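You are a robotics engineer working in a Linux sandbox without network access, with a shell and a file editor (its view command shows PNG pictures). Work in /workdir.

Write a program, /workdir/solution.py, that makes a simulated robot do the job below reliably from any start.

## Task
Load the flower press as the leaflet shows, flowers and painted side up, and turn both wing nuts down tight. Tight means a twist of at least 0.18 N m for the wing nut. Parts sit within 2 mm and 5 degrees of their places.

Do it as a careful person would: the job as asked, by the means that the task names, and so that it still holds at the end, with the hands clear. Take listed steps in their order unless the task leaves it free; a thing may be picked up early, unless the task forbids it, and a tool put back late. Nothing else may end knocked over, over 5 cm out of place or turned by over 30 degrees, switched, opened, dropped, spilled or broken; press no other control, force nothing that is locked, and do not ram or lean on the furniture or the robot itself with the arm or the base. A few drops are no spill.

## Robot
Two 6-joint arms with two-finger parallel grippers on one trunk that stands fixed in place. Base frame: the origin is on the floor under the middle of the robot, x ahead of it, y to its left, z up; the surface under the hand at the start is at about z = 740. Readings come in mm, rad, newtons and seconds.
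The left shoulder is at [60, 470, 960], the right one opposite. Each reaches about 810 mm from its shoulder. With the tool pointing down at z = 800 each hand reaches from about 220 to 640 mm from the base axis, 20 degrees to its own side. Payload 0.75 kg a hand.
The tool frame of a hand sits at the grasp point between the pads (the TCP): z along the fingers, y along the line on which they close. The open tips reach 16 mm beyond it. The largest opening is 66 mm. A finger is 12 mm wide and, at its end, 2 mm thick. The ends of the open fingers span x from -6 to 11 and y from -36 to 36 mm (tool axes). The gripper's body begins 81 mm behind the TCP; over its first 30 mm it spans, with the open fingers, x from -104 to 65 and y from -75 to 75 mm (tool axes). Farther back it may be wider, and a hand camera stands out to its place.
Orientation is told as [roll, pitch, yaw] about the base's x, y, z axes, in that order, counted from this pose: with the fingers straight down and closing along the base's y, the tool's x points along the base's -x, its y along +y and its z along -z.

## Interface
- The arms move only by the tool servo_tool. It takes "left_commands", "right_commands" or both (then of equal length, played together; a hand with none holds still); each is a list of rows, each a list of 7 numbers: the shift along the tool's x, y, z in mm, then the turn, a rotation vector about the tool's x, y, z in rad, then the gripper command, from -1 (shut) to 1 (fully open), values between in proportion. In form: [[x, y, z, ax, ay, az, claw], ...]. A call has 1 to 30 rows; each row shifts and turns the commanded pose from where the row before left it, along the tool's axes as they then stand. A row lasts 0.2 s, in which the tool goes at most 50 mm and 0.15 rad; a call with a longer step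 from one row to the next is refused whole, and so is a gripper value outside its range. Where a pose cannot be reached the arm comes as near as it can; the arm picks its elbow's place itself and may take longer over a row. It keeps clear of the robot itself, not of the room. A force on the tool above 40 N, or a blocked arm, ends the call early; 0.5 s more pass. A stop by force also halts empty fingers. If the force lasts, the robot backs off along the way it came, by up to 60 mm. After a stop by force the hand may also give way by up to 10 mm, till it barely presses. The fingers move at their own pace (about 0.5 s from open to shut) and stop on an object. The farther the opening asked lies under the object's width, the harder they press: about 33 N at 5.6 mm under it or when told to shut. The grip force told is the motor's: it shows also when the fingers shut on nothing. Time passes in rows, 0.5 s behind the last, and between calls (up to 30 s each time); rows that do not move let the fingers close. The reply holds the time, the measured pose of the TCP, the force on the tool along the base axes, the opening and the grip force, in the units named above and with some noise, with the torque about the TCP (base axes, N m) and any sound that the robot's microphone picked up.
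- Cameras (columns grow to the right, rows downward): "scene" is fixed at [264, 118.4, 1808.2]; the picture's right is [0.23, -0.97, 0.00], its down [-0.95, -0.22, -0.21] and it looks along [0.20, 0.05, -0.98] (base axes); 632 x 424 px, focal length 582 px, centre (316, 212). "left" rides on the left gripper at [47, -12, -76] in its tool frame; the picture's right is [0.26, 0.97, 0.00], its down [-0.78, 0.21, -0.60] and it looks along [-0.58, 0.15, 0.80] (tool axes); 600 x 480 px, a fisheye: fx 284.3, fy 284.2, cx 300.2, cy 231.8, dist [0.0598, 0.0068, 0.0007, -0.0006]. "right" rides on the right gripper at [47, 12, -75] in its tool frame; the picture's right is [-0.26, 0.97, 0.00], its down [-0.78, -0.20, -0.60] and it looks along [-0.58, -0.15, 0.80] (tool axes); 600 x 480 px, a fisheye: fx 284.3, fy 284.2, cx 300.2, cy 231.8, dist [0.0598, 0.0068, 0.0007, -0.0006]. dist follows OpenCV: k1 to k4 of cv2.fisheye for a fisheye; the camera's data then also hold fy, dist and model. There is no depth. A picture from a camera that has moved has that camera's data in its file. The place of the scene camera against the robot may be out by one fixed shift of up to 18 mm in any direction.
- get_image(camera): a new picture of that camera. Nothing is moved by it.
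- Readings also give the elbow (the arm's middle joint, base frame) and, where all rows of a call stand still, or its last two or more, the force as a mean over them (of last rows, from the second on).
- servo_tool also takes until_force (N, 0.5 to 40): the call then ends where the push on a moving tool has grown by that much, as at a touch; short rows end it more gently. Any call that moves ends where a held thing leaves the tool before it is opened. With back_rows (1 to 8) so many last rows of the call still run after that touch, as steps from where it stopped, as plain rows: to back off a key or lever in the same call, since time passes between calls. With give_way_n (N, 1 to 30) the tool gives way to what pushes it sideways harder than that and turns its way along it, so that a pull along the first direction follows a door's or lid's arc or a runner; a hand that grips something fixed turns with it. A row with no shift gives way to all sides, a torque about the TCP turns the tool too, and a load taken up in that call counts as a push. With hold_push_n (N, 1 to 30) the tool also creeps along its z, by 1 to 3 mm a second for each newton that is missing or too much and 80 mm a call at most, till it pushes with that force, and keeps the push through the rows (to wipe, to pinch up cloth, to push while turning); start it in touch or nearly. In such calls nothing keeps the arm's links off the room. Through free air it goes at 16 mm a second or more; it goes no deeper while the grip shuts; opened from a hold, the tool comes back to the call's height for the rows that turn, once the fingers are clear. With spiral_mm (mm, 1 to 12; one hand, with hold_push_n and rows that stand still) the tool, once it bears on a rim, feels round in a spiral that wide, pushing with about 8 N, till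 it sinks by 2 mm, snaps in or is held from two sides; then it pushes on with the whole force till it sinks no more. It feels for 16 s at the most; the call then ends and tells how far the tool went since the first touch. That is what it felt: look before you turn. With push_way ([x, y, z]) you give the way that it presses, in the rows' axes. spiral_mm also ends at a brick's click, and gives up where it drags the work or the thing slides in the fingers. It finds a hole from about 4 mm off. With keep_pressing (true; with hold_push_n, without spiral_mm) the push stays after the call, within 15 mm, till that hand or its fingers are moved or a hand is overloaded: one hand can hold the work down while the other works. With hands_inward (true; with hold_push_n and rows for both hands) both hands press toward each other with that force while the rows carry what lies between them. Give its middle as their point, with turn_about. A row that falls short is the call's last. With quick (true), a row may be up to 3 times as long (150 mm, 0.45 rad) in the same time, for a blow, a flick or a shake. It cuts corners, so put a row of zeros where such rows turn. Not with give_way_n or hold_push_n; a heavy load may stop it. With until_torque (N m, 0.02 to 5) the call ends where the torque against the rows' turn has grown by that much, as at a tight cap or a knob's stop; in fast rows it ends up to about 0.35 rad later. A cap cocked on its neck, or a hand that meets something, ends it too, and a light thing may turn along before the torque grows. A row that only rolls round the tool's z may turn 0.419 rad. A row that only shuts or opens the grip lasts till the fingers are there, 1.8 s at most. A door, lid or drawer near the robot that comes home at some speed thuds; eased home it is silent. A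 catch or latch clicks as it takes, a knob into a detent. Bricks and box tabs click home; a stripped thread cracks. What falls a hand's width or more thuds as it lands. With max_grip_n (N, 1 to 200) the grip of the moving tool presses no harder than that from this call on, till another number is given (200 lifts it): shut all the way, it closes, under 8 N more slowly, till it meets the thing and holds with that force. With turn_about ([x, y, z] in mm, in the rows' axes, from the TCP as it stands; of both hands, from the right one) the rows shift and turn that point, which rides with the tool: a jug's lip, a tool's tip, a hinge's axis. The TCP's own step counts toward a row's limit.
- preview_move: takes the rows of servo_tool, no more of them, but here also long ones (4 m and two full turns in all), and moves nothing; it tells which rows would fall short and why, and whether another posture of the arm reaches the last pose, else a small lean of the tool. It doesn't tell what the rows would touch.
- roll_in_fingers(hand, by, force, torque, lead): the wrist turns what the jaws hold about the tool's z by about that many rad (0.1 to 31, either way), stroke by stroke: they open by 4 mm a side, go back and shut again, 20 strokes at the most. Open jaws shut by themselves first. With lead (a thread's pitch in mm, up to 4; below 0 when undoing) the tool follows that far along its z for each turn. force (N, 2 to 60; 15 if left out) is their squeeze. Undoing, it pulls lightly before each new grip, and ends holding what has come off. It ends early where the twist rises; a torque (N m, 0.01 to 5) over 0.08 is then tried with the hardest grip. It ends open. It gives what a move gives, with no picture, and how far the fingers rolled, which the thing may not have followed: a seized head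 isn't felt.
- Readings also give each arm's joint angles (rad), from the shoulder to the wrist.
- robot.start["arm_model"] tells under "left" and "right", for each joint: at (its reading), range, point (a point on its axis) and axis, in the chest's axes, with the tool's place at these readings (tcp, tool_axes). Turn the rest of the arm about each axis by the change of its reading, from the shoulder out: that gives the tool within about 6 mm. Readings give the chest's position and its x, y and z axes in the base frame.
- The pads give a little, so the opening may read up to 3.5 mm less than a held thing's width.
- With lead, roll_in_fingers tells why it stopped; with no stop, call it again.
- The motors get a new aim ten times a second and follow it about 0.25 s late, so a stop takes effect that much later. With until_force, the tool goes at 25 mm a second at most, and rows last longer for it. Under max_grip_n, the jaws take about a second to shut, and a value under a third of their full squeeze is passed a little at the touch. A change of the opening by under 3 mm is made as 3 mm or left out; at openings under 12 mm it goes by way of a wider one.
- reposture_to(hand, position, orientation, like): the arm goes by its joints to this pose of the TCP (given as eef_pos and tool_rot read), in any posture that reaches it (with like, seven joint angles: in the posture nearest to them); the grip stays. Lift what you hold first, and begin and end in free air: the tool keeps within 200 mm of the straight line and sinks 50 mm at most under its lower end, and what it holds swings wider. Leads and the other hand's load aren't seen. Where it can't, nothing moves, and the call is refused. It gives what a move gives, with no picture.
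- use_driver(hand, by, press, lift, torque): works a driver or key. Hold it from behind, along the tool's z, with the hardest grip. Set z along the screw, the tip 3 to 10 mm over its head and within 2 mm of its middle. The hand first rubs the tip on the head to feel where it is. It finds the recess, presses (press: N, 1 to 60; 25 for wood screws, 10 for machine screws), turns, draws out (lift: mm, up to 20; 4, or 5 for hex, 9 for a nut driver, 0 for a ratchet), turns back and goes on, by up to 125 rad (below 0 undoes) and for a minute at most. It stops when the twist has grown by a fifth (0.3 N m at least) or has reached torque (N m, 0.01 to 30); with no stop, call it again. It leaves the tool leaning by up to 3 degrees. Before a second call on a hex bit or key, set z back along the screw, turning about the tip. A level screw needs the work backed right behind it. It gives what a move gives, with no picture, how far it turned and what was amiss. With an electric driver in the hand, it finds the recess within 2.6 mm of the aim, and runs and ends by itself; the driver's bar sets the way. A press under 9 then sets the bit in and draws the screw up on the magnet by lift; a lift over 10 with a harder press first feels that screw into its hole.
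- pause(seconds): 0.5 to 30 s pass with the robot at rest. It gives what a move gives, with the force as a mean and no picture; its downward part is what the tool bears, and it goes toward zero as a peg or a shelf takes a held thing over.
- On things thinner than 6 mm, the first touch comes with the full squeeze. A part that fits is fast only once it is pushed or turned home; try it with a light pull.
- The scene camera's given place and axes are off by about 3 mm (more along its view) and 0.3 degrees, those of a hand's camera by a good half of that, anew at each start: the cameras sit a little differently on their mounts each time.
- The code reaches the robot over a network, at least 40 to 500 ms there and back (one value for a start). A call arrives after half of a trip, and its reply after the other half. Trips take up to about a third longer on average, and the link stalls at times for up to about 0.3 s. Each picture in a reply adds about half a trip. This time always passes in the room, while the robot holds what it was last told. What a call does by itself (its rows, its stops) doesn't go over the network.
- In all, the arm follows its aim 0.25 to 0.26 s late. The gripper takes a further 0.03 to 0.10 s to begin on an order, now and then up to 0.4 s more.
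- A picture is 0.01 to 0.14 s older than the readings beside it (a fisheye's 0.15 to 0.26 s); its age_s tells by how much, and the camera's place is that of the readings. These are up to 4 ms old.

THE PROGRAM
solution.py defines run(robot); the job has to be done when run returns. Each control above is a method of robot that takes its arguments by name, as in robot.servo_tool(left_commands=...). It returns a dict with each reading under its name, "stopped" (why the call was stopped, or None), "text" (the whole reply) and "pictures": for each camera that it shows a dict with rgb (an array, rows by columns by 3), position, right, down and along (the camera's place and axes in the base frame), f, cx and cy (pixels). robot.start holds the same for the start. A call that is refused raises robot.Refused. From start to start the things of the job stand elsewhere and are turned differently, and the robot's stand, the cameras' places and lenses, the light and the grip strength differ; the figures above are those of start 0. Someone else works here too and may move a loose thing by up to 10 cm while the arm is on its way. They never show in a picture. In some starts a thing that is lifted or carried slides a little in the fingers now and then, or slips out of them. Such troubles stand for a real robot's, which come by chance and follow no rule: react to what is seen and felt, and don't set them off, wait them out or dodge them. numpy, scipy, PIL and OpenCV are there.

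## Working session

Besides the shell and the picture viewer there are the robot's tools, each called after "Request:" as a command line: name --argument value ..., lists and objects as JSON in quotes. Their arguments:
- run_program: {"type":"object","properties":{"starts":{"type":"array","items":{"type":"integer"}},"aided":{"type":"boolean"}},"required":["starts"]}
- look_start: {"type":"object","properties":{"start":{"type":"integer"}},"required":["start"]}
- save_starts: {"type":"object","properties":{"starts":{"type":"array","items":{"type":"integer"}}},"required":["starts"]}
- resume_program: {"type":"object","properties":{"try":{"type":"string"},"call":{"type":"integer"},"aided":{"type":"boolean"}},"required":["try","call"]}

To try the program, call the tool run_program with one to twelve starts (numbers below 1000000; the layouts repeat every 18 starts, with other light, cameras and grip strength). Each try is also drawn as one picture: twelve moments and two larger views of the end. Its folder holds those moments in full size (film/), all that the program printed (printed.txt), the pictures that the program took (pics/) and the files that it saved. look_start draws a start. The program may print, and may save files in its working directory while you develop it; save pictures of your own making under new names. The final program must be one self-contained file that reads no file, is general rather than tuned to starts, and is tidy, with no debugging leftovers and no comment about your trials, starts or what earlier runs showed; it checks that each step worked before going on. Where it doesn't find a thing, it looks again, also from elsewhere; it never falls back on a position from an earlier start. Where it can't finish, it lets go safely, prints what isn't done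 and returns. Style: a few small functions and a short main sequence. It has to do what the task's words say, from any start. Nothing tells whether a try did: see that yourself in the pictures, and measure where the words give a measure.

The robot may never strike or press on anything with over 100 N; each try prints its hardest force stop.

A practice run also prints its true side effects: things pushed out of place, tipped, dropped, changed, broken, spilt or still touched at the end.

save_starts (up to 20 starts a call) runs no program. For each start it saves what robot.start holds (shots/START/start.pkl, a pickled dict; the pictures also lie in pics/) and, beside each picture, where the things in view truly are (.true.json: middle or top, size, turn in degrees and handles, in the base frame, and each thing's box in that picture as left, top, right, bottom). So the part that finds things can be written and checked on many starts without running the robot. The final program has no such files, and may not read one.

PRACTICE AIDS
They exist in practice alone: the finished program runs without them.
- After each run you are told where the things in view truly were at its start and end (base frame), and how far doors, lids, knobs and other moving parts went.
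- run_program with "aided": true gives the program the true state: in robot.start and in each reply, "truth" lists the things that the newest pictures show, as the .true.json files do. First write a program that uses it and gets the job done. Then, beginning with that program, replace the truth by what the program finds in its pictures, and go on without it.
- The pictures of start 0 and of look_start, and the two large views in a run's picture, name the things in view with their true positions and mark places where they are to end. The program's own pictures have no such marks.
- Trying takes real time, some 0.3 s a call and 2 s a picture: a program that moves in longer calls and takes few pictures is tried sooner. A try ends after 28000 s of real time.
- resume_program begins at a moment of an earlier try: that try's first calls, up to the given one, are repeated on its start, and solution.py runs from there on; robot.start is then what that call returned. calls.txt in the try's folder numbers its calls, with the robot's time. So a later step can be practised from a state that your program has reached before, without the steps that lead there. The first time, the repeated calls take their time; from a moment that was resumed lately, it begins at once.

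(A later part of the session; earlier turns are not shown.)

```bash
cd /workdir && cat src/h_skills.py src/i_steps.py
```

```text
# ---------------------------------------------------------------- handling things

DIP = np.eye(6)[1]


def refit(view, thing):
    """Measures a thing anew, near where it is thought to lie."""
    if thing.kind in THICKNESS:
        pose, _, matched = seek(view, [thing.pose], thing.outline, (10, 10, 3, .04, .04, .1), 8, radii=(10, 6, 3, 2, 2))
    else:
        rolls = (0, -.34, .34) if thing.kind == "nut" else (0,)
        pose, _, matched = seek(view, [thing.pose @ turn("z", roll) for roll in rolls], thing.outline, (3, 3, .5, .02, .02, .1), 6)
    note("refit", thing.kind, untwist(inv(thing.pose) @ pose) * (1, 1, 1, 1e3, 1e3, 1e3), round(matched, 2))
    record("fit", thing.stack or thing.kind, pose)
    if matched < (.32 if thing.kind in STANCES else FAIR[thing.kind]):
        raise Trouble(f"the {thing.kind} is not where it was")
    thing.pose = unrolled(pose) if thing.kind == "nut" else pose


def in_hand(arm):
    """Measures how the load sits in the fingers, in which it may have tipped; tells whether it was seen well."""
    view, load, pinch = arm.look(), arm.load, arm.pose() @ shift(*PINCH)
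    tilts = np.arange(-4, 5) * (.15 if load.kind == "nut" else .03) if load.kind != "washer" else (0,)
    guesses = [pinch @ turn("y", tilt) @ shift(*-PINCH) @ arm.held @ turn("z", roll)
               for tilt in tilts for roll in ((0, -.3, .3) if load.kind == "nut" else (0,))]
    if load.kind in THICKNESS:
        pose, _, matched = seek(view, guesses, load.outline, (2, 2, 2, .15, .15, .05), 5, pinch, radii=(8, 5, 3, 2, 2))
    else:
        pose, _, matched = seek(view, guesses, load.outline, (2, 1, .4, .02, .1, .02), 4, pinch)
        record("fit", load.kind, pose)
        pose = pose @ turn("z", -heading(inv(arm.pose() @ arm.held) @ pose))
    note("in hand", load.kind, untwist(inv(pinch) @ pose @ inv(arm.held) @ shift(*PINCH)) * (1, 1, 1, 1e3, 1e3, 1e3), round(matched, 2), arm.read("width"), (inv(arm.pose()) @ pose)[:3, 3])
    load.kind in THICKNESS and record("fit", load.kind, pose)
    if not arm.holds() or load.kind in THICKNESS and matched < FAIR[load.kind]:
        raise Trouble(f"the {load.kind} is not in the fingers")
    if matched > FAIR[load.kind]:
        arm.held = inv(arm.pose()) @ pose
    return matched > FAIR[load.kind]


def take(job, arm, thing, grasp):
    """Shuts the fingers on a thing, measuring it on the way; for a low thing their tips rest on its ground."""
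    job.use(arm).grip(grasp.opening)
    travel(arm, aloft(arm, thing.pose @ grasp.pose @ shift(z=-55), 0))
    for back, within in ((18, 3), (0, 1.2)):
        refit(arm.look(), thing)
        if arm.settle(thing.pose @ grasp.pose @ shift(z=-back), within, straight=True, pace=.4):
            raise Trouble(f"the hand was stopped on its way to the {thing.kind}")
    if thing.kind in STANCES and place(thing.pose @ grasp.pose, grasp.fingers)[:, 2].min() < thing.ground + 3:
        arm.move(shift(z=-3) @ thing.pose @ grasp.pose, straight=True, pace=.1, touching=True)
    arm.held = inv(arm.pose()) @ thing.pose
    note("at grasp", untwist(inv(thing.pose @ grasp.pose) @ arm.pose()) * (1, 1, 1, 1e3, 1e3, 1e3))
    arm.grip(0, FORCE[thing.kind])
    arm.grasp = grasp
    if not grasp.fits(arm.read("width")):
        note("width", arm.read("width"))
        raise Trouble(f"the fingers missed the {thing.kind}")


def pick(job, arm, thing, grasp):
    take(job, arm, thing, grasp)
    arm.load = thing
    if rise(arm, arm.pose()[2, 3] + 30):
        raise Trouble(f"the {thing.kind} did not come up")
    in_hand(arm)


def release(arm):
    """Opens the fingers and draws them back."""
    arm.grip(arm.grasp.opening)
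    arm.load = None
    arm.move(aloft(arm, arm.pose() @ shift(z=-50), 0), straight=True, pace=.5)


def set_down(arm, goal):
    thing = arm.load
    travel(arm, shift(z=25) @ goal @ inv(arm.held))
    in_hand(arm)
    arm.settle(shift(z=5) @ goal @ inv(arm.held), 2, straight=True, pace=.4)
    arm.move(shift(z=-.5) @ goal @ inv(arm.held), straight=True, pace=.15, touching=True)
    note("set down", untwist(inv(goal) @ arm.pose() @ arm.held) * (1, 1, 1, 1e3, 1e3, 1e3))
    release(arm)
    thing.pose = goal


def carry(job, arm, thing, grasp, goal):
    """Moves a thing to another place on the table."""
    pick(job, arm, thing, grasp)
    job.table.bare |= job.table.heights([], [thing]) <= TABLE
    set_down(arm, goal)
    thing.ground = TABLE


def move_nut(job, arm, nut, grasp, goal):
    carry(job, arm, nut, grasp, goal)
    job.things.remove(nut)
    found = find_small(job, arm, nut.spot(), ["nut"])
    job.things.append(nut)
    if not found:
        raise Trouble("the wing nut is not where it was put")
    nut.pose = found.pose


def measure_bolts(job, view, bolts):
    """The pose of the press, measured finely by some of its bolts; a washer around one guides the search."""
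    pose = rough = measure_press(job, view)
    outline = bolts_outline(job.stack(), bolts)
    if bolts[0] in job.washers:
        below = shift(-bolts[0], 0, -STACK - 2)
        washer, matched = washer_on(view, pose @ inv(below))
        pose = fit(view, washer @ below, outline, (.25, .25, .01, 1e-4, 1e-4, 1e-4), (2, 2, 2))[0]
    else:
        pair = len(bolts) == 2
        for span, yaws in ((8, np.arange(-3, 4) * .006), (1.5, (-.004, 0, .004))):
            guesses = [pose @ turn("z", yaw) for yaw in yaws] if pair else [pose]
            pose, _, matched = seek(view, guesses, outline, (.5, .5, .1, .001, .001, .008 if pair else .001), span, judge=outer_edge, tries=1)
    note("bolts", untwist(inv(rough) @ pose) * (1, 1, 1, 1e3, 1e3, 1e3), round(matched, 2))
    record("fit", job.stack(), pose)
    if matched < .3 + norm((pose - rough)[:2, 3]) / 30:
        raise Trouble("the bolts do not show as they should")
    job.press.pose = standing(pose)
    return pose


def line_up(arm, goal, holes):
    """Stops just above a pose, such that a dip of the shoulder alone takes the holes to their places."""
    targets = place(goal, holes)

    def miss(q):
        a, b = (place(arm.tool(q + dip * DIP), holes) for dip in (0, .01))
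        return (a + (b - a) * (targets - a)[:, 2:] / (b - a)[:, 2:] - targets)[:, :2].ravel()

    arm.settle(arm.tool(arm.solve(goal) - .01 * DIP), 1.5, pace=.3)
    for attempt in range(20):
        q = arm.joints()
        error = miss(q)
        if abs(error).max() < .25 + .025 * attempt:
            break
        slopes = np.stack([miss(q + 1e-4 * e) - error for e in np.eye(6)[3:]], 1) / 1e-4
        q[3:] -= np.linalg.lstsq(slopes, error, rcond=.05)[0]
        arm.move(arm.tool(q))
    note("lined up", attempt, error, (place(arm.pose(), holes) - targets)[:, 2])


def thread_on(arm, goal, holes):
    """Lowers the load's holes over the bolts' tips, which they meet at goal; tells whether they may have gone on.

    A nut takes the thread after too short a way to tell, and must then not be drawn back: it is checked after its first turn.
    """
    line_up(arm, goal @ inv(arm.held), place(arm.held, holes))
    q, level, pinched = arm.joints(), arm.solve(goal @ inv(arm.held))[1], place(inv(arm.held), PINCH)
    for dip in (.015, .026, .036):
        q[1] = level + dip
        arm.move(arm.tool(q), pace=.04, touching=True)
        in_hand(arm)
        sunk = (place(goal, holes) - place(arm.pose() @ arm.held, holes))[:, 2]
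        note("SUNK", arm.load.kind, sunk, dip, arm.read("contact_force"))
        if sunk.min() > {"nut": 1, "washer": 3.5}.get(arm.load.kind, 2.5):
            return True
        if arm.load.kind in THICKNESS and norm(place(inv(arm.held), PINCH) - pinched) > 2.5:
            break
    return arm.load.kind == "nut"


def fit_on(job, arm, thing, grasp, goal, bolts):
    """Fetches a part and threads it on bolts. The hand measures them from where it brings the part; first, if that hides them."""
    depth = THICKNESS.get(thing.kind, 2 * (thing.kind == "washer"))
    on_tips = inv(job.press.pose) @ goal
    on_tips[2, 3] = BOLT_LENGTH - .5 + depth
    if thing.kind in THICKNESS:
        job.use(arm).grip(66)
        travel(arm, shift(z=6) @ job.press.pose @ on_tips @ grasp.pose)
        goal = measure_bolts(job, arm.look(), bolts) @ on_tips
        pick(job, arm, thing, grasp)
    else:
        pick(job, arm, thing, grasp)
        travel(arm, aloft(arm, job.press.pose @ on_tips @ inv(arm.held) @ shift(z=-45), 0))
        goal = measure_bolts(job, arm.look(), bolts) @ on_tips
    travel(arm, shift(z=12) @ goal @ inv(arm.held))
    if not in_hand(arm) or not thread_on(arm, goal, [(bolt - np.mean(bolts), 0, -depth) for bolt in bolts]):
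        raise Trouble(f"the {thing.kind} did not go onto the press")


def slide_down(job, arm, top):
    """Lowers the load along the bolts until its top is at a height above the base, and lets it go."""
    depth = (arm.pose() @ arm.held)[2, 3] - RESTING["base"] - top
    arm.move(shift(z=-depth) @ arm.pose(), straight=True, pace=.2, touching=True)
    if arm.load.kind in THICKNESS and arm.holds():
        in_hand(arm)
    job.things.remove(arm.load)
    release(arm)


def tamp(arm, over):
    """Pushes a washer that hangs on its bolt down with the fingertips; over is a pose of the hand with the bolt between them."""
    goal = shift(z=RESTING["base"] + STACK + 6 - place(over, PINCH)[2]) @ over
    arm.grip(11)
    arm.settle(shift(z=22) @ goal, straight=True, pace=.4)
    arm.move(goal, straight=True, pace=.15, touching=True)
    release(arm)


def steady(job, arm):
    """Holds the painted board by its end."""
    look_at_press(job, arm)
    goal = must(end_hold(arm, job.press.pose), "hold of the press")
    arm.grip(66)
    travel(arm, goal @ shift(z=-25))
    if arm.settle(goal, 1.5, straight=True, pace=.4) or abs(arm.grip(0) - 54) > 3:
        raise Trouble("the fingers missed the board")
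    arm.send([arm.aim + HOLD * DIP] * 2)


def stroke(arm, step):
    """Pushes the wings round with the fingers' edges. Tells how far the nut turned against a load, and whether it then stood fast:
    the twist rose well beyond that at which it still turned, or so high that a finger slipped."""
    arm.grip(18)
    aim, careful, limit, torque, strained, fast = arm.aim + .008 * DIP, 0, TIGHT, 0, 0, False
    while not fast and arm.aim[5] < (2.5 if careful > 0 else 2.1):
        angle, borne = arm.joints()[5], torque
        stopped = arm.roll(aim, arm.aim[5] + .02 if careful > 0 else min(arm.aim[5] + 15 * step, 2.2), step, until_torque=.17)
        turned, torque = arm.joints()[5] - angle, arm.read("torque")[2]
        (stopped or torque > .25) and status(arm, "roll")
        careful = 6 if stopped or torque > .3 else careful - 1
        strained += turned * (min(borne, torque) > .3)
        if turned > .016:
            limit = np.clip(torque + .3, TIGHT, TIGHT + .4)
        fast = torque >= limit or not stopped and turned > .045 and borne > max(.48, torque + .2)
    arm.roll(aim, arm.joints()[5] - .3, .1)
    arm.grip(48)
    arm.roll(aim - .008 * DIP, -1.7, .4)
    return strained, fast


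# ---------------------------------------------------------------- the steps of the job

def stand_nuts(job):
    """Stands the wing nuts that can be reached on their hubs, out of the press's way; a far one is first drawn nearer."""
    for nut in [nut for nut in job.all("nut") for _ in range(4)]:
        if nut.pose[2, 2] < .7 or Thing("base", job.site).covers(nut.pose[:3, 3], 15):
            chosen = (plan(job, [nut], lambda nut: nut_places(job, nut, True, job.arms))
                      or plan(job, [nut], lambda nut: nut_places(job, nut, False, job.arms)))
            if chosen:
                move_nut(job, *chosen)


def clear_site(job):
    """Chooses where the press is to be loaded, and gets the wing nuts ready beside it."""
    job.site = must(next(iter(work_places(job, [*job.all("nut"), job.press])), None), "the base to a bare place")[1]
    stand_nuts(job)


def bring_base(job):
    """Carries the base by a bolt, in two goes if need be, to where both hands reach it well, and calibrates both arms on it."""
    base, places = job.press, work_places(job, [job.press])
    for _ in range(2):
        goals = [(cost + (1 - flip * pose[:3, 0] @ base.pose[:3, 0]) / 2, pose @ turn("z", np.arccos(flip)))
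                 for cost, pose in places for flip in (1, -1)]
        arm, _, grasp, goal = must(plan(job, [base], lambda base: goals), "the base")
        carry(job, arm, base, grasp, goal)
        measure_press(job, look_at(job, arm, goal[:3, 3], 130))
        job.site = standing(goal)
        if any(np.allclose(pose, job.site) for cost, pose in places if cost < places[0][0] + .6):
            break
    for arm in sorted(job.arms, key=lambda other: other is not arm):
        arm.sightings = [sighting for sighting in arm.sightings if sighting[0] != "base"]
        study(arm, look_at(job, arm, base.pose[:3, 3], 130))
    calibrate(job.arms)


def slide_back(job):
    """Slides the press back to its place, if it has been dragged or moved to where a hand cannot work on it."""
    if norm((job.press.pose - job.site)[:2, 3]) > 25 or len(job.nuts) == 2 and not workable(job, shift(-1) @ job.press.pose):
        arm, press, grasp, goal = must(plan(job, [job.press], lambda press: [(0, job.site)]), "the press")
        take(job, arm, press, grasp)
        arm.settle(goal @ inv(arm.held), 2, straight=True, pace=.3)
        press.pose = standing(arm.pose() @ arm.held)
        release(arm)
        look_at_press(job, arm)


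def add_layer(job, kind):
    top = job.stack() + THICKNESS[kind] + (2 if kind == "board" else 5)
    goals = [(0, job.press.pose @ flat(0, 0, top, flip)) for flip in (0, np.pi)]
    arm, *chosen = must(plan(job, job.all(kind), lambda plate: goals), f"the {kind}")
    fit_on(job, arm, *chosen, BOLTS)
    slide_down(job, arm, top)
    job.layers.append(kind)
    job.press.stack = job.stack()
    measure_press(job, arm.look())


def add_washer(job, bolt):
    goals = [(0, job.press.pose @ flat(bolt, 0, STACK + 7, yaw)) for yaw in np.radians(np.arange(0, 360, 15))]
    arm, *chosen = must(plan(job, job.all("washer"), lambda washer: goals), "a washer")
    fit_on(job, arm, *chosen, [bolt])
    over = arm.pose()
    slide_down(job, arm, STACK + 4)
    for least in (.7, .65, .5):
        view = arm.look()
        if washer_on(view, seat(job, view, bolt))[1] > least:
            return job.washers.add(bolt)
        tamp(arm, over)
    raise Trouble("the washer does not lie around its bolt")


def nut_to_bolt(job, bolt):
    """A plan to bring a standing wing nut to a bolt with the hand upright."""
    holds = [Grasp((PINCH[0] * side, 0, 12), 33, 0, 90 + 90 * side) for side in (1, -1)]
    goals = [(0, job.press.pose @ flat(bolt, 0, BOLT_LENGTH, yaw)) for yaw in np.radians(np.arange(0, 360, 30))]
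    return plan(job, [nut for nut in job.all("nut") if nut.pose[2, 2] > .7], lambda nut: goals, lambda nut: holds)


def start_nut(job, bolt):
    """Sets a wing nut on a bolt and turns it on, held by its wings' tips and pressed down."""
    stand_nuts(job)
    if not nut_to_bolt(job, bolt):
        move_nut(job, *must(plan(job, job.all("nut"), lambda nut: nut_places(job, nut, True, sides(job, bolt)[:1])), "a wing nut"))
    arm, nut, grasp, goal = must(nut_to_bolt(job, bolt), "a wing nut")
    fit_on(job, arm, nut, grasp, goal @ turn("z", arm.solve(goal @ grasp.pose)[5] + 2.4), [bolt])
    q = arm.joints()
    arm.roll(q + sag(q) + .025 * DIP, 2.5, .1)
    status(arm, "started")
    arm.send([arm.joints() + sag(arm.joints())] * 2)
    note("FOOT", (inv(job.press.pose) @ arm.pose() @ arm.held)[:3, 3], truth(arm))
    job.things.remove(nut)
    job.nuts.add(bolt)
    job.strokes[bolt] = 0
    release(arm)
    view = arm.look()
    if nut_on(view, seat(job, view, bolt))[1] < SHOWN:
        raise Trouble("the wing nut is not on its bolt")
    note("truth", truth(arm))
    look_at_press(job, arm)


def straddle(job, arm, bolt, nut):
    """Finds a wing nut near where it was and sets the open fingers on both sides of its hub; gives its pose."""
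    view, height = arm.look(), max(STROKES - job.strokes[bolt], 0) / 2
    sights = (nut_on(view, shift(*nut[:2, 3], RESTING["base"] + STACK + 1), [z], 8) for z in (height, 0))
    nut = next((pose for pose, shown in sights if shown > SHOWN), None)
    note("truth", truth(arm))
    if nut is None:
        raise Trouble("the wing nut does not show on its bolt")
    across = (hand(*nut[:2, 3], RESTING["base"] + STACK + 21 + max(height, 3), heading(nut) + quarter) for quarter in (-np.pi / 2, np.pi / 2))
    if arm.settle(min(across, key=lambda pose: abs(arm.solve(pose)[5] + 1.1)), 1.5, straight=True, pace=.6):
        raise Trouble("the hand was stopped on its way to the wing nut")
    return nut


def tighten(job, bolt):
    """Turns a wing nut down until it has stood fast twice, while the other hand keeps the press from turning along.

    A nut that went on turning against a load is only snug, as the stack is still giving way: it gets a second go after the other.
    """
    arm, other = sides(job, bolt)
    steady(job, other)
    job.busy = [arm, other]
    over = place(job.press.pose, (bolt, 0, STACK + 52))
    arm.grip(48)
    travel(arm, hand(*over, bearing(arm, over) + 1.7))
    nut, again, strained, stops = seat(job, arm.look(), bolt), bolt in job.snug, 0, 0
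    for _ in range(STROKES + 8):
        nut = straddle(job, arm, bolt, nut)
        job.strokes[bolt] += 1
        down = job.strokes[bolt] > STROKES - 3
        turned, fast = stroke(arm, .04 if down else .14)
        strained, stops = strained + turned, stops + fast
        note("STROKE", job.strokes[bolt], round(turned, 2), fast)
        if fast and down:
            job.snug.add(bolt)
            if stops >= 2:
                if again or strained < .6 and not job.mishaps:
                    job.tight.add(bolt)
                note("TIGHT" if bolt in job.tight else "SNUG", "after", job.strokes[bolt])
                let_go(job)
                return look_at_press(job, arm)
        elif fast and stops >= 2:
            raise Trouble("the wing nut stuck before it was down")
    if bolt in job.snug:
        raise Trouble("the wing nut does not stay tight")
    take_nut_off(job, arm, bolt)


def take_nut_off(job, arm, bolt):
    """Puts a wing nut that turns without taking the thread back on the table."""
    let_go(job)
    view = arm.look()
    job.things.append(Thing("nut", nut_on(view, seat(job, view, bolt))[0], ground=RESTING["base"] + STACK))
    job.nuts.remove(bolt)
    stand_nuts(job)


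def let_go(job):
    """Puts back what a hand still holds, and lifts the hands clear."""
    for arm in job.busy:
        with suppress(Trouble):
            if arm.holds():
                set_down(arm, arm.load.pose)
        arm.grip(66 if arm.load else min(arm.read("width") + 12, 66))
        arm.load = None
        rise(arm)
```

```bash
cd /workdir && cat src/j_main.py exp/dbg.py exp/bare.py exp/lead.py build.sh ed.py a29.py a92.py
```

```text
def steps_left(job):
    """The leaflet's steps that are still to do, in their order: words, function and argument."""
    return ([(f"lay on the {kind}", add_layer, kind) for kind in LAYERS[len(job.layers):]]
            + [(words, step, bolt) for words, step, done in (("put on a washer", add_washer, job.washers),
                                                             ("start a wing nut", start_nut, job.nuts),
                                                             ("turn a wing nut down", tighten, job.snug),
                                                             ("tighten a wing nut", tighten, job.tight))
               for bolt in BOLTS if bolt not in done])


def next_step(job):
    for _, step, argument in steps_left(job)[:1]:
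        note("STEP", step.__name__, argument, "t", job.rig.reply["time"], "call", job.rig.calls)
        slide_back(job)
        step(job, argument)


def attempt(job, step):
    """Does a step; where it goes wrong, frees the hands, looks over the table anew and tries again."""
    for job.mishaps in range(8):
        step is next_step or note("STEP", step.__name__, "- t", job.rig.reply["time"], "call", job.rig.calls)
        save(job)
        try:
            if job.mishaps and step is not survey:
                take_stock(job)
            step(job)
            return True
        except (Trouble, job.rig.robot.Refused, ValueError, cv2.error) as why:
            note(__import__("traceback").format_exc()) if not isinstance(why, Trouble) else 0
            note("TROUBLE", why)
            print(f"Trouble: {why}.")
            let_go(job)
    return False


def main(robot):
    job = Job(robot)
    if all(attempt(job, step) for step in (survey, clear_site, bring_base)):
        for _ in range(24):
            if not steps_left(job) or not attempt(job, next_step):
                break
    job.use(None)
    left = [words for words, _, _ in steps_left(job)]
    note("END", job.rig.reply["time"], left)
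    print("Not done: " + "; ".join(left) + "." if left else "The press is loaded and both wing nuts are tight.")


import pickle
def record(*a):
    if a[0] == "pic": a = a[:3] + ({**a[3], "rgb": cv2.imencode(".png", a[3]["rgb"])[1]},) + a[4:]
    with open("log.pks", "ab") as f: pickle.dump(a, f)
def note(*a):
    record("note", " ".join(map(str, a)))
    with open("notes.txt", "a") as f: print(*a, file=f)
def save(job):
    state = dict(things=[(t.kind, t.pose, None, 0, 0, t.ground) for t in job.things], tight=set(job.tight), snug=set(job.snug), nuts=set(job.nuts), washers=set(job.washers), strokes=dict(job.strokes), bare=job.table.bare, layers=list(job.layers),
                 site=getattr(job, "site", None), busy=[a.side for a in job.busy], arms=[(a.errors, a.aim, a.claw, a.sightings) for a in job.arms])
    pickle.dump(state, open(f"state_{job.arms[0].rig.calls}.pkl", "wb"))
def restore(job, path):
    state = pickle.load(open(path, "rb"))
    job.things = [Thing(*t) for t in state["things"]]
    job.washers, job.strokes = set(state["washers"]), Counter(state["strokes"])
    job.nuts, job.snug = set(state.get("nuts", state["strokes"])), set(state.get("snug", state["tight"]))
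    job.table.bare, job.layers, job.site = state["bare"], state["layers"], state["site"]
    job.tight = set(state["tight"])
    for t in job.all("base"): t.stack, t.pose = job.stack(), standing(t.pose)
    job.busy = [a for a in job.arms if a.side in state["busy"]]
    for a, (errors, aim, claw, sightings) in zip(job.arms, state["arms"]):
        a.adjust(errors); a.aim, a.claw, a.sightings = aim, claw, sightings
class Counting:
    def __init__(self, robot, rig): self.robot, self.rig, self.start = robot, rig, robot.start
    def __getattr__(self, name):
        if name == "Refused": return self.robot.Refused
        def call(**arguments):
            self.rig.calls += 1
            reply = getattr(self.robot, name)(**arguments)
            if name == "get_image": record("truth", reply.get("truth"), self.rig.calls, reply.get("time"))
            return reply
        return call
_init = Rig.__init__
def _counting(self, robot): self.calls = 0; _init(self, Counting(robot, self))
Rig.__init__ = _counting
np.set_printoptions(precision=2, suppress=True, linewidth=200)
def run(robot):
    import traceback
    try: body(robot)
    except Exception: note(traceback.format_exc()); print("EXCEPTION, see notes")
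def status(arm, tag):
    r = arm.rig.reply
    lag = (arm.aim - arm.joints() - sag(arm.joints())) * 1e3
    note("  ", tag, "t", r["time"], "lag", lag[[1, 5]].round(), "q5", arm.joints()[5].round(2), "Tz", arm.read("torque")[2], "w", arm.read("width"), arm.read("grip_force"),
         (r["stopped"] or "")[:70], [t for t in r["text"].split("\n") if not t.startswith(("time", "left", "right", "chest", "stopped"))] or "")
def truth(arm):
    return [(t["centre"], t["yaw"]) for t in arm.rig.reply.get("truth", []) if "nut" in t["name"] and t["centre"][2] > 780 or "base" in t["name"]]


def end_hold_low(arm, press):
    end = np.sign(press[1, 0]) * arm.sign
    poses = (press @ Grasp((75 * end, 0, -4), 54, 0, 90 + 90 * end, -tilt).pose for tilt in (42, 45, 38))
    return next((pose for pose in poses if arm.reaches(pose)), None)

def straddle2(job, arm, nut, height, near):
    view = arm.look()
    nut, shown = max((nut_on(view, shift(*nut[:2, 3], RESTING["base"] + STACK + 1), [z], 8) for z in (height, height + 2, height - 2)), key=lambda f: f[1])
    note("truth", truth(arm))
    across = (hand(*nut[:2, 3], RESTING["base"] + STACK + 21 + max(height, min(3, height + 3)), heading(nut) + quarter) for quarter in (-np.pi / 2, np.pi / 2))
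    arm.settle(min(across, key=lambda pose: abs(arm.solve(pose)[5] - near)), 1.5, straight=True, pace=.6)
    return nut

def unstroke(arm):
    arm.grip(18)
    aim, count = arm.aim + .008 * DIP, 0
    while arm.aim[5] > -1.6 and count < 140:
        count += 1
        arm.roll(aim, arm.aim[5] - .02, .04)
        status(arm, "undo")
        if arm.read("torque")[2] < -1.0: break
    arm.roll(aim, arm.joints()[5] + .3, .1)
    arm.grip(48)
    arm.roll(aim - .008 * DIP, -1.7, .4)

def body(robot):
    job = Job(robot)
    if not all(attempt(job, step) for step in (survey, clear_site, bring_base)): return
    bolt = -70
    note("STEP start_nut -70"); save(job)
    if not attempt(job, lambda job: job.nuts or start_nut(job, bolt)): return
    note("STEP tighten -70"); save(job)
    arm, other = sides(job, bolt)
    look_at_press(job, other)
    goal = end_hold_low(other, job.press.pose)
    other.grip(66); travel(other, goal @ shift(z=-25)); other.settle(goal, 1.5, straight=True, pace=.4)
    note("holder", other.grip(0)); other.send([other.aim + .015 * DIP] * 2)
    job.busy = [arm, other]
    over = place(job.press.pose, (bolt, 0, STACK + 52))
    arm.grip(48)
    travel(arm, hand(*over, bearing(arm, over) + 1.7))
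    nut, stops, n = job.press.pose @ shift(bolt, 0, STACK + 2), 0, 0
    while n < 30 and stops < 2:
        nut = straddle2(job, arm, nut, (STROKES - n + stops) / 2, -1.1)
        n += 1
        turned, fast = stroke(arm, .04 if n > 9 else .14)
        stops += fast
        note("STROKE", n, round(turned, 2), fast)
    if stops:
        h = (STROKES - n + 1) / 2
        nut = straddle2(job, arm, nut, h, 1.1)
        unstroke(arm)
        for _ in range(3):
            nut = straddle2(job, arm, nut, h, -1.1)
            note("STROKE again", stroke(arm, .04))
        nut = straddle2(job, arm, nut, h, -1.1)
    let_go(job)
    job.use(None)


_steady, _stroke, _straddle = steady, stroke, straddle
STATE = {}

def holder_note(tag):
    arm = STATE["holder"]
    note("HOLDER", tag, round(STATE["lead"], 3), "force", arm.read("contact_force"), "torque", arm.read("torque"), "lag", ((arm.aim - arm.joints() - sag(arm.joints())) * 1e3).round(), "z", arm.pose()[2, 3].round(2), "w", arm.read("width"))

def steady(job, arm):
    global HOLD
    HOLD = STATE["lead"] = float(STATE["dice"].choice([.022, .03, .04]))
    STATE["holder"] = arm
    _steady(job, arm)
    holder_note("set")

def stroke(arm, step):
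    holder_note("stroke")
    turned, fast = _stroke(arm, step)
    if turned > .3 and STATE["lead"] < .05:
        STATE["lead"] += .015
        STATE["holder"].send([STATE["holder"].aim + .015 * DIP] * 2)
    return turned, fast

def undo(job):
    bolt = -70
    arm, other = sides(job, bolt)
    steady(job, other)
    job.busy = [arm, other]
    over = place(job.press.pose, (bolt, 0, STACK + 52))
    arm.grip(48)
    travel(arm, hand(*over, bearing(arm, over) + 1.7))
    nut = straddle(job, arm, bolt, seat(job, arm.look(), bolt))
    if arm.joints()[5] < -.6:
        arm.roll(arm.aim, arm.aim[5] + np.pi, .4)
    start = arm.joints()[5]
    arm.grip(18)
    aim = arm.aim + .008 * DIP
    arm.roll(aim, start - .7, .14)
    for _ in range(32):
        arm.roll(aim, arm.aim[5] - (.025 if arm.read("torque")[2] < -.15 else .04), .04)
        status(arm, "undo")
        if arm.read("torque")[2] < -.95: break
    arm.roll(aim, arm.joints()[5] + .3, .1)
    arm.grip(48)
    arm.look(); note("truth", truth(arm))
    let_go(job)

def body(robot):
    STATE["dice"] = np.random.default_rng(int(abs(robot.start["left_eef_pos"][0] * 10 + robot.start["right_eef_pos"][1] * 1000)))
    job = Job(robot)
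    if all(attempt(job, step) for step in (survey, clear_site, bring_base)):
        for _ in range(24):
            if not steps_left(job) or not attempt(job, next_step):
                break
    left = [words for words, _, _ in steps_left(job)]
    note("END", job.rig.reply["time"], left)
    if not left and job.rig.calls < 1050 and STATE["dice"].random() < .6:
        note("STEP undo")
        undo(job)
    job.use(None)
    print("Not done: " + "; ".join(left) + "." if left else "The press is loaded and both wing nuts are tight.")
#!/bin/sh
cd /workdir; cat src/a_geom.py src/a0_const.py src/c_see.py src/d_find.py src/e_arm.py src/f_survey.py src/g_plan.py src/h_skills.py src/i_steps.py src/j_main.py exp/dbg.py "$@" > solution.py
def sub(f,a,b,n=1):
    s=open(f).read(); assert a in s,(f,a); open(f,'w').write(s.replace(a,b) if n==0 else s.replace(a,b,n))
def between(f,a,b,new):
    s=open(f).read();i=s.index(a);j=s.index(b,i) if b else len(s);open(f,'w').write(s[:i]+new+s[j:])
K,C,D,E,F,G,H,I,J=[f'/workdir/src/{x}.py' for x in('a0_const','c_see','d_find','e_arm','f_survey','g_plan','h_skills','i_steps','j_main')]
# offline plan check on true layouts
import time,sys
exec(open('/workdir/solution.py').read())
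from tab import truth
from dev import NAMES
note=lambda *a:None
RNG=np.random.default_rng(int(sys.argv[4]))
class FakeArm(Arm):
    def __init__(s,side): s.barred=[];s.side=side;s.sign=1 if side=='left' else -1;s.adjust(RNG.normal(size=len(ERRORS))*float(sys.argv[3]))
def layout(s):
    job=Job.__new__(Job);job.arms=[FakeArm('left'),FakeArm('right')];job.table=Table();job.table.bare[:]=True;job.layers=[];job.things=[];job.mishaps=0;job.dice=RNG;job.washers=set();job.nuts=set();job.strokes=Counter()
    for t in truth(s):
        k=NAMES.get(t['name']);x,y,_=t['centre'];yaw=np.radians(t['yaw']);top=t['foot_top_z'][1]
        def paint(M,hx,hy): 
            m=job.table.bare.astype(np.uint8);cv2.fillConvexPoly(m,np.round(job.table.cells(place(M,np.c_[box(hx,hy),[0]*4]))).astype(np.int32),0);job.table.bare=m>0
        if t['name']=='washer rest': paint(flat(x,y,0,yaw),39,20)
        elif t['name']=='drying rest':
            for o in(-45,45): paint(flat(x,y,0,yaw)@shift(y=o),t['size'][0]/2,5)
        elif k=='nut': job.things.append(Thing(k,flat(x,y,747,yaw+np.pi/2*int(sys.argv[1]))@shift(x=-9)@turn('y',np.pi/2)))
        elif k=='washer': job.things.append(Thing(k,flat(x,y,756,yaw-np.pi/2)))
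        else: job.things.append(Thing(k,flat(x,y,754 if k=='base' else 752 if k=='board' else top,yaw)))
    return job
def desc(c):
    a,t,g,goal=c;M=t.pose@g.pose;N=goal@g.pose
    return f'{t.kind}:{a.side[0]}{np.degrees(np.arccos(-M[2,2])):.0f}/{np.degrees(np.arccos(-N[2,2])):.0f}'
class Done(Exception): pass
def carry(job,*c):
    out.append(desc(c)+str(c[3][:2,3].round().astype(int)));t=c[1];job.table.bare|=job.table.heights([],[t])<=TABLE
    t.pose=flat(*c[3][:2,3],TABLE,heading(c[3])) if t.kind=='nut' and c[3][2,2]>.7 else c[3]
def fit_on(*a): raise Done
move_nut=carry
def measure_press(job,*a): job.press.pose=standing(job.press.pose)
def study(*a): pass
def look_at(*a): pass
def calibrate(*a): pass
_plan=plan
def plan(*a):
    global last
    last=_plan(*a);return last
if __name__=='__main__':
  for s in eval(sys.argv[2]):
    job=layout(s);t0=time.time();out=[]
    for a in job.arms: a.sightings=[]
    steps=[(clear_site,),(bring_base,),*[(add_layer,k) for k in LAYERS],*[(add_washer,b) for b in BOLTS],*[(start_nut,b) for b in BOLTS]]
    for st,*a in steps:
        try: st(job,*a)
        except Trouble as e: out.append(f'FAIL {st.__name__}')
        except Done:
            c=last;job.things.remove(c[1])
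            if st is add_layer: job.layers.append(a[0]);job.press.stack=job.stack()
            if st is start_nut: out.append(desc(c))
    out.append('drift%d'%next((d for d in range(0,30,2) if not workable(job,shift(-d)@job.press.pose)),30)+' gap%.0f'%room(job,[job.press])(place(job.press.pose,grid(85,27,9).reshape(-1,3))).min())
    print(s,*out,f'{time.time()-t0:.0f}s',flush=True)
from a63 import *
S27=[108,110,111,112,114,116,117,119,120,121,123,125]
def bolt_fits(run,starts,step):
    for s in starts:
        last=None;n='';cur='';T=None
        for e in entries(run,s):
            if e[0]=='truth': T=e[1]
            if e[0]=='pic': last=e
            if e[0]=='note':
                n=e[1]
                if n.startswith('STEP'): cur=n
            if e[0]=='fit' and n.startswith('bolts') and cur.split()[1]==step:
                yield s,cur,last,e,n,T; n=''
if __name__=='__main__':
    ims=[];D=[]
    for s,cur,e,f,n,T in bolt_fits('027',S27,sys.argv[1]):
        b=int(cur.split()[2]);v=view(e)
        D.append((s,b,e,f[2],T))
        ims.append(crop(v,f[2],bolts_outline(37,[b]),(b,0,44),16,230,f'{s} {n[6:20]}'))
    pickle.dump(D,open(f'bolts_{sys.argv[1]}.pkl','wb'))
    print(len(ims));sheet(ims[:30],6,1)
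```

```bash
cd /workdir && cat a141.py a142.py && python a142.py add_washer | cut -c1-200 | head -100
```

```text
from a92 import *
import os,re
D=[]
for run in('030','032','034'):
  for d in sorted(os.listdir('runs')):
    if not d.startswith(run): continue
    s=int(d.split('start')[1]);cur=None;T=None
    for e in entries(run,s):
        if e[0]=='truth': T=e[1]
        if e[0]=='note' and e[1].startswith('STEP'):
            cur=None
            if e[1].split()[1] in('add_washer','start_nut'):
                cur=dict(run=run,s=s,step=e[1].split()[1],bolt=int(e[1].split()[2]),ev=[]);D.append(cur)
        if cur is not None:
            if e[0]=='pic': cur['ev'].append(e+(T,))
            elif e[0] in('note','fit','move'): cur['ev'].append(e)
            if e[0]=='note' and e[1].startswith('TROUBLE'): cur=None
pickle.dump(D,open('ins.pkl','wb'))
print(len(D))
from a92 import *
import re
D=pickle.load(open('ins.pkl','rb'))
for i,c in enumerate(D):
    if c['step']!=sys.argv[1]: continue
    N=[e[1] for e in c['ev'] if e[0]=='note']
    if not any(n.startswith('lined') for n in N): continue
    g=lambda p:[n for n in N if n.startswith(p)]
    num=lambda n:[float(x) for x in re.findall(r'-?\d+\.\d*',n)]
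    ih=[num(n) for n in g('in hand')]
    print(i,c['run'],c['s'],c['bolt'],g('plan')[0].split("'")[1][0],'bolts',num(g('bolts')[-1])[:2],num(g('bolts')[-1])[-1],'| hover',ih[1][:2],round(ih[1][4]),'held',ih[1][-3:],'| up',num(g('lined')[0])[-1],'sunk',[num(n)[0] for n in g('SUNK')],'tilts',[round(x[4]) for x in ih[2:]],'seat',[num(n)[3] for n in g('seated')],[n[8:40] for n in g('TROUBLE')])
0 030 126 -70 l bolts [0.61, -1.18] 0.06 | hover [-0.38, -0.09] 54 held [2.94, 0.49, 10.74] | up 5.55 sunk [6.5] tilts [12] seat [0.79] []
1 030 126 70 l bolts [1.1, -0.61] 0.1 | hover [0.02, 0.12] -3 held [2.14, 0.15, 11.33] | up 4.76 sunk [6.58] tilts [72] seat [0.83] []
4 030 127 -70 r bolts [0.21, -0.87] -0.04 | hover [-0.44, -0.51] 63 held [2.54, -0.59, 10.51] | up 5.05 sunk [0.48, 4.98] tilts [-27, -47] seat [0.83] []
5 030 127 70 l bolts [-3.21, 0.86] -0.03 | hover [0.05, -0.07] 0 held [2.76, 0.14, 11.79] | up 4.38 sunk [6.21] tilts [99] seat [0.83] []
8 030 129 -70 r bolts [1.08, -0.8] -0.06 | hover [-0.06, -0.15] -50 held [2.59, -0.12, 10.04] | up 6.15 sunk [4.62] tilts [86] seat [0.83] []
9 030 129 70 r bolts [-0.11, -0.62] 0.11 | hover [0.08, 0.09] -6 held [1.88, 0.03, 11.32] | up 5.73 sunk [0.51, 7.94] tilts [-10, -15] seat [0.83] []
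12 030 131 -70 r bolts [0.56, -0.96] -0.01 | hover [-0.0, -0.14] -3 held [2.37, -0.12, 9.88] | up 6.05 sunk [5.9] tilts [95] seat [0.83] []
13 030 131 70 l bolts [0.84, -1.25] 0.21 | hover [0.07, -0.03] -6 held [2.27, 0.07, 10.63] | up 4.65 sunk [6.14] tilts [87] seat [0.83] []
16 030 132 -70 l bolts [0.43, -0.61] -0.11 | hover [0.05, -0.0] 6 held [3.09, 0.18, 11.32] | up 5.93 sunk [1.78, 6.05] tilts [108, 20] seat [0.83] []
17 030 132 70 l bolts [0.72, -0.83] 0.04 | hover [-0.08, 0.27] -22 held [3.11, 0.12, 10.59] | up 4.95 sunk [4.99] tilts [76] seat [0.83] []
25 030 133 -70 l bolts [1.38, -0.18] 0.05 | hover [-0.02, -0.16] -5 held [2.33, -0.06, 10.79] | up 3.49 sunk [-0.84, 4.22] tilts [68, -72] seat [0.29, 0.77] []
26 030 133 70 l bolts [1.07, -0.88] 0.03 | hover [-0.03, 0.09] -2 held [2.35, -0.08, 7.46] | up 5.42 sunk [2.39, 2.37, 2.83] tilts [-45, -15, 54] seat [] ['the washer did not go onto the p']
27 030 133 70 l bolts [1.0, -0.05] -0.02 | hover [-0.01, 0.03] 0 held [2.17, -0.02, 10.47] | up 5.72 sunk [5.65] tilts [90] seat [0.83] []
34 030 136 -70 l bolts [0.09, -0.2] 0.06 | hover [0.01, 0.15] -1 held [1.97, 0.3, 11.07] | up -0.88 sunk [6.98] tilts [75] seat [0.81] []
35 030 136 70 l bolts [0.39, -0.27] -0.06 | hover [-0.1, -0.01] 4 held [2.67, 0.23, 10.37] | up 4.35 sunk [4.16] tilts [85] seat [0.83] []
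39 030 139 -70 l bolts [1.26, -0.37] 0.1 | hover [0.09, -0.34] 4 held [2.2, 0.13, 10.49] | up 7.29 sunk [5.17] tilts [5] seat [0.83] []
40 030 139 70 l bolts [1.43, -0.52] -0.15 | hover [0.04, 0.25] -7 held [2.17, 0.13, 10.73] | up 6.13 sunk [5.51] tilts [112] seat [0.83] []
43 030 140 -70 l bolts [0.75, -0.18] 0.03 | hover [-0.09, -0.09] -7 held [3.09, 0.04, 11.17] | up 8.16 sunk [0.54, 1.85, 5.54] tilts [-87, -50, -37] seat [0.27, 0.21, 0.19] ['the washer does not lie a
44 030 140 -70 l bolts [0.97, 0.05] -0.03 | hover [0.01, 0.07] 3 held [3.52, 0.05, 11.48] | up 6.75 sunk [5.89] tilts [-6] seat [0.83] []
47 030 140 70 r bolts [-0.4, 0.82] -0.05 | hover [1.29, -0.0] 23 held [3.44, -0.08, 15.15] | up 5.06 sunk [6.24] tilts [138] seat [0.83] []
52 030 142 -70 l bolts [0.9, -1.2] 0.05 | hover [-0.02, 0.02] 2 held [2.52, -0.19, 10.76] | up 2.0 sunk [7.02] tilts [-7] seat [0.83] []
53 030 142 70 r bolts [0.74, -1.23] -0.06 | hover [-0.02, -0.03] 4 held [2.28, -0.08, 11.72] | up 10.47 sunk [5.91] tilts [85] seat [0.83] []
58 030 143 -70 l bolts [0.16, -0.46] -0.15 | hover [-0.1, -0.01] 13 held [2.33, -0.05, 10.95] | up 4.13 sunk [6.4] tilts [70] seat [0.83] []
59 030 143 70 l bolts [0.75, -0.73] 0.09 | hover [0.02, 0.01] 1 held [2.24, -0.05, 11.19] | up 3.99 sunk [5.53] tilts [93] seat [0.83] []
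62 032 146 -70 l bolts [-0.11, -0.44] 0.45 | hover [0.14, 0.11] -17 held [3.26, 0.05, 11.34] | up 6.49 sunk [-0.59, -0.2] tilts [1, -7, 4] seat [] ['the washer is not in the fingers']
63 032 146 -70 r bolts [-0.29, 0.28] 0.65 | hover [-0.08, -0.0] 8 held [0.69, 0.26, 15.13] | up 4.76 sunk [5.66] tilts [48] seat [0.83] []
64 032 146 70 l bolts [0.78, 0.89] 0.69 | hover [-0.04, -0.03] -2 held [2.11, -0.01, 10.75] | up 4.0 sunk [6.33] tilts [81] seat [0.83] []
67 032 148 -70 l bolts [0.13, -0.37] 0.71 | hover [-0.01, -0.02] -2 held [2.25, 0.29, 10.24] | up 2.3 sunk [6.49] tilts [89] seat [0.83] []
68 032 148 70 l bolts [1.89, -0.75] 0.41 | hover [-0.02, 0.1] 2 held [3.26, 0.36, 11.89] | up 4.92 sunk [-0.26, 7.15] tilts [-9, 111] seat [0.83] []
71 032 150 -70 l bolts [0.7, -0.37] 0.72 | hover [0.25, 0.13] -26 held [2.88, -0.03, 10.83] | up 3.93 sunk [6.02] tilts [100] seat [0.83] []
72 032 150 70 l bolts [0.38, -0.52] 0.65 | hover [0.07, -0.03] -1 held [2.4, 0.02, 11.29] | up 4.09 sunk [6.85] tilts [90] seat [0.83] []
75 032 151 -70 l bolts [-0.57, 0.3] 0.35 | hover [-0.11, -0.02] -3 held [2.06, 0.24, 10.79] | up 14.56 sunk [-1.12, 1.48, 2.06] tilts [63, -17, -120] seat [] ['the washer did not go onto the p']
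76 032 151 -70 l bolts [0.71, -0.8] 0.7 | hover [0.04, 0.01] 1 held [2.61, 0.09, 11.06] | up 2.65 sunk [6.62] tilts [101] seat [0.83] []
77 032 151 70 l bolts [0.09, -0.34] 0.64 | hover [-0.1, -0.25] 10 held [2.05, 0.01, 11.37] | up 5.33 sunk [-0.15, 7.91] tilts [66, 3] seat [0.83] []
80 032 152 -70 r bolts [0.37, -0.71] 0.68 | hover [0.12, 0.1] -17 held [2.61, -0.12, 11.1] | up 5.89 sunk [-0.37, 5.9] tilts [34, -121] seat [0.83] []
81 032 152 70 l bolts [0.02, -0.35] 0.68 | hover [-0.06, 0.23] 19 held [2.36, 0.36, 11.04] | up 4.43 sunk [6.39] tilts [65] seat [0.83] []
84 032 153 -70 r bolts [1.07, 0.26] 0.74 | hover [0.06, 0.3] -11 held [3.52, 0.22, 11.52] | up 4.56 sunk [4.01] tilts [-1] seat [0.83] []
85 032 153 70 r bolts [0.18, -0.3] 0.61 | hover [-0.57, -0.31] 71 held [1.49, 0.0, 10.91] | up 5.13 sunk [-0.0, 6.33] tilts [-2, -30] seat [0.42, 0.83] []
88 032 155 -70 l bolts [1.09, -1.0] 0.76 | hover [0.08, -0.08] 6 held [3.65, 0.19, 10.86] | up 6.4 sunk [5.51] tilts [112] seat [0.83] []
89 032 155 70 l bolts [0.5, -1.12] 0.69 | hover [0.04, -0.05] -6 held [2.65, 0.22, 10.31] | up 6.23 sunk [0.15, 6.6] tilts [62, 44] seat [0.83] []
92 032 156 -70 l bolts [0.07, -0.01] 0.78 | hover [-0.31, 0.68] 80 held [2.52, 0.55, 9.14] | up 7.56 sunk [3.25, 3.56] tilts [29, -4] seat [0.83] []
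93 032 156 70 l bolts [-3.59, 0.6] 0.63 | hover [0.02, -0.16] 8 held [2.96, 0.16, 10.71] | up 4.85 sunk [4.0] tilts [78] seat [0.83] []
96 032 158 -70 l bolts [0.63, -1.03] 0.57 | hover [0.16, 0.14] -26 held [3.15, 0.06, 11.84] | up 5.74 sunk [4.28] tilts [69] seat [0.83] []
97 032 158 70 l bolts [-0.46, -0.68] 0.68 | hover [0.04, 0.01] -4 held [2.6, 0.02, 10.67] | up 4.05 sunk [6.37] tilts [95] seat [0.83] []
100 032 159 -70 l bolts [0.11, -1.11] 0.7 | hover [-0.78, -0.09] 100 held [1.59, -0.15, 11.06] | up 4.63 sunk [3.47, 6.72] tilts [-7, 23] seat [0.83] []
101 032 159 70 l bolts [0.32, -0.82] 0.65 | hover [-0.05, 0.02] -23 held [0.75, -0.01, 10.03] | up 4.52 sunk [3.06, 6.21] tilts [-29, 104] seat [0.83] []
104 032 160 -70 l bolts [0.61, 0.83] 0.67 | hover [-0.39, 0.3] 55 held [2.41, 0.28, 11.4] | up 2.36 sunk [6.74] tilts [29] seat [0.81] []
105 032 160 70 r bolts [0.74, -1.29] 0.71 | hover [0.01, -0.02] -6 held [2.62, 0.24, 10.91] | up 6.93 sunk [4.24] tilts [-8] seat [0.83] []
108 032 161 -70 l bolts [-0.25, -0.36] 0.67 | hover [-0.47, 0.3] 80 held [1.46, 0.62, 10.22] | up 7.83 sunk [0.47, 6.34] tilts [-1, -133] seat [0.83] []
109 032 161 70 l bolts [1.2, -0.58] 0.67 | hover [-0.01, 0.01] 5 held [3.36, 0.25, 11.68] | up 4.55 sunk [4.34] tilts [103] seat [0.83] []
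112 034 146 -70 l bolts [-0.23, -0.13] 0.61 | hover [-0.34, 0.47] 31 held [2.89, 0.11, 10.96] | up -4.07 sunk [6.05] tilts [6] seat [0.83] []
113 034 146 70 l bolts [0.09, 0.02] 0.72 | hover [0.06, 0.15] -3 held [2.87, -0.08, 10.02] | up 5.7 sunk [6.14] tilts [75] seat [0.81] []
116 034 148 -70 l bolts [0.3, -0.55] 0.73 | hover [0.04, 0.1] 14 held [2.92, 0.27, 10.62] | up 4.71 sunk [0.17, 6.56] tilts [74, 25] seat [0.83] []
117 034 148 70 l bolts [0.38, -0.26] 0.66 | hover [-0.02, -0.14] 1 held [1.97, 0.17, 11.34] | up 5.82 sunk [5.96] tilts [100] seat [0.83] []
120 034 156 -70 l bolts [-0.02, -0.17] 0.73 | hover [-0.41, 0.65] 86 held [1.84, 0.54, 11.98] | up 1.9 sunk [2.5] tilts [-104, 0] seat [] ['the washer is not in the fingers']
121 034 156 -70 l bolts [0.12, -0.32] 0.51 | hover [-0.16, -0.18] 24 held [2.98, 0.14, 10.45] | up 7.85 sunk [5.3] tilts [68] seat [0.83] []
122 034 156 70 r bolts [-1.02, -0.77] 0.75 | hover [0.84, 0.61] 50 held [4.36, 0.28, 16.03] | up 6.4 sunk [5.82] tilts [98] seat [0.83] []
125 034 159 -70 l bolts [0.84, -0.35] 0.67 | hover [-0.37, 0.12] 58 held [3.17, 0.64, 10.16] | up 4.06 sunk [6.07] tilts [15] seat [0.83] []
126 034 159 70 l bolts [0.1, -0.08] 0.65 | hover [-0.05, 0.03] -28 held [2.36, 0.4, 10.1] | up 7.37 sunk [1.72, 6.29] tilts [41, 76] seat [0.83] []
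129 034 160 -70 l bolts [0.18, -0.32] 0.57 | hover [-0.39, 0.2] 68 held [2.53, 0.14, 10.79] | up 1.91 sunk [0.11, 2.51] tilts [16, -29, 3] seat [] ['the washer is not in the fingers']
130 034 160 -70 r bolts [-0.76, -0.44] 0.54 | hover [-0.61, -0.58] 88 held [1.13, -0.57, 11.77] | up 4.67 sunk [0.07, 2.77, 3.62] tilts [-8, -103, -118] seat [0.38, 0.83] []
131 034 160 70 r bolts [-0.06, -0.48] 0.72 | hover [0.51, -0.05] 3 held [4.88, -0.12, 15.35] | up 25.53 sunk [-14.33, -9.99, 6.43] tilts [0, 14, 4] seat [0.79] []
134 034 162 -70 l bolts [0.3, -0.41] 0.68 | hover [0.05, -0.07] -3 held [2.55, 0.2, 11.36] | up 9.18 sunk [4.36] tilts [68] seat [0.83] []
135 034 162 70 l bolts [0.69, 0.3] 0.66 | hover [0.02, 0.01] -6 held [1.24, 0.09, 10.79] | up 4.07 sunk [0.59, 7.86] tilts [82, 22] seat [0.83] []
139 034 163 -70 l bolts [0.02, -0.25] 0.59 | hover [-0.38, 1.06] 77 held [1.74, 1.12, 9.94] | up 6.07 sunk [-0.5] tilts [-61, 2] seat [] ['the washer is not in the fingers']
140 034 163 -70 l bolts [0.96, -0.18] 0.62 | hover [0.07, 0.09] -1 held [2.26, 0.12, 10.37] | up 5.78 sunk [5.75] tilts [-54] seat [0.83] []
149 034 165 -70 r bolts [1.3, -0.88] 0.72 | hover [-0.4, 0.0] 59 held [3.88, 0.41, 12.31] | up 4.37 sunk [-0.11, 2.98, 3.5] tilts [14, -156, 24] seat [0.65, 0.56, 0.48] ['the washer does not lie aroun
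150 034 165 -70 r bolts [0.85, -1.19] 0.41 | hover [0.04, -0.2] -2 held [3.86, 0.53, 13.12] | up 6.77 sunk [6.47] tilts [-20] seat [0.75] []
153 034 165 70 r bolts [0.07, 0.61] 0.66 | hover [-0.52, -0.01] 37 held [1.13, 0.65, 14.12] | up 5.02 sunk [0.68, 2.66, 2.69] tilts [-139, 105, 26] seat [] ['the washer did not go onto the p']
159 034 167 -70 r bolts [0.91, -0.87] 0.72 | hover [-0.49, -0.17] 56 held [1.6, 0.04, 11.98] | up 5.23 sunk [-0.03, 4.0] tilts [-58, 46] seat [0.83] []
160 034 167 70 l bolts [0.83, -0.88] 0.65 | hover [-0.36, 0.45] 37 held [2.69, 0.22, 11.66] | up 5.52 sunk [6.7] tilts [34] seat [0.83] []
170 034 169 -70 l bolts [0.5, -0.59] 0.74 | hover [0.04, 0.08] 3 held [2.24, 0.16, 11.27] | up 3.87 sunk [6.55] tilts [110] seat [0.83] []
171 034 169 70 l bolts [0.7, -0.57] 0.68 | hover [-0.03, 0.1] 1 held [2.67, 0.19, 11.75] | up 4.98 sunk [4.84] tilts [102] seat [0.83] []
174 034 172 -70 l bolts [0.89, -1.06] 0.79 | hover [0.11, 0.11] -2 held [1.78, 0.23, 10.35] | up 6.69 sunk [5.16] tilts [3] seat [0.83] []
175 034 172 70 l bolts [0.23, -1.03] 0.66 | hover [0.0, -0.04] -17 held [3.4, 0.18, 10.81] | up 4.65 sunk [6.55] tilts [104] seat [0.83] []
178 034 175 -70 l bolts [0.97, -1.08] 0.69 | hover [0.05, 0.05] 7 held [2.91, 0.1, 10.24] | up 5.62 sunk [5.64] tilts [112] seat [0.83] []
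179 034 175 70 l bolts [0.48, 0.03] 0.67 | hover [0.04, -0.11] -12 held [2.71, 0.18, 11.34] | up 4.57 sunk [6.82] tilts [84] seat [0.83] []
```

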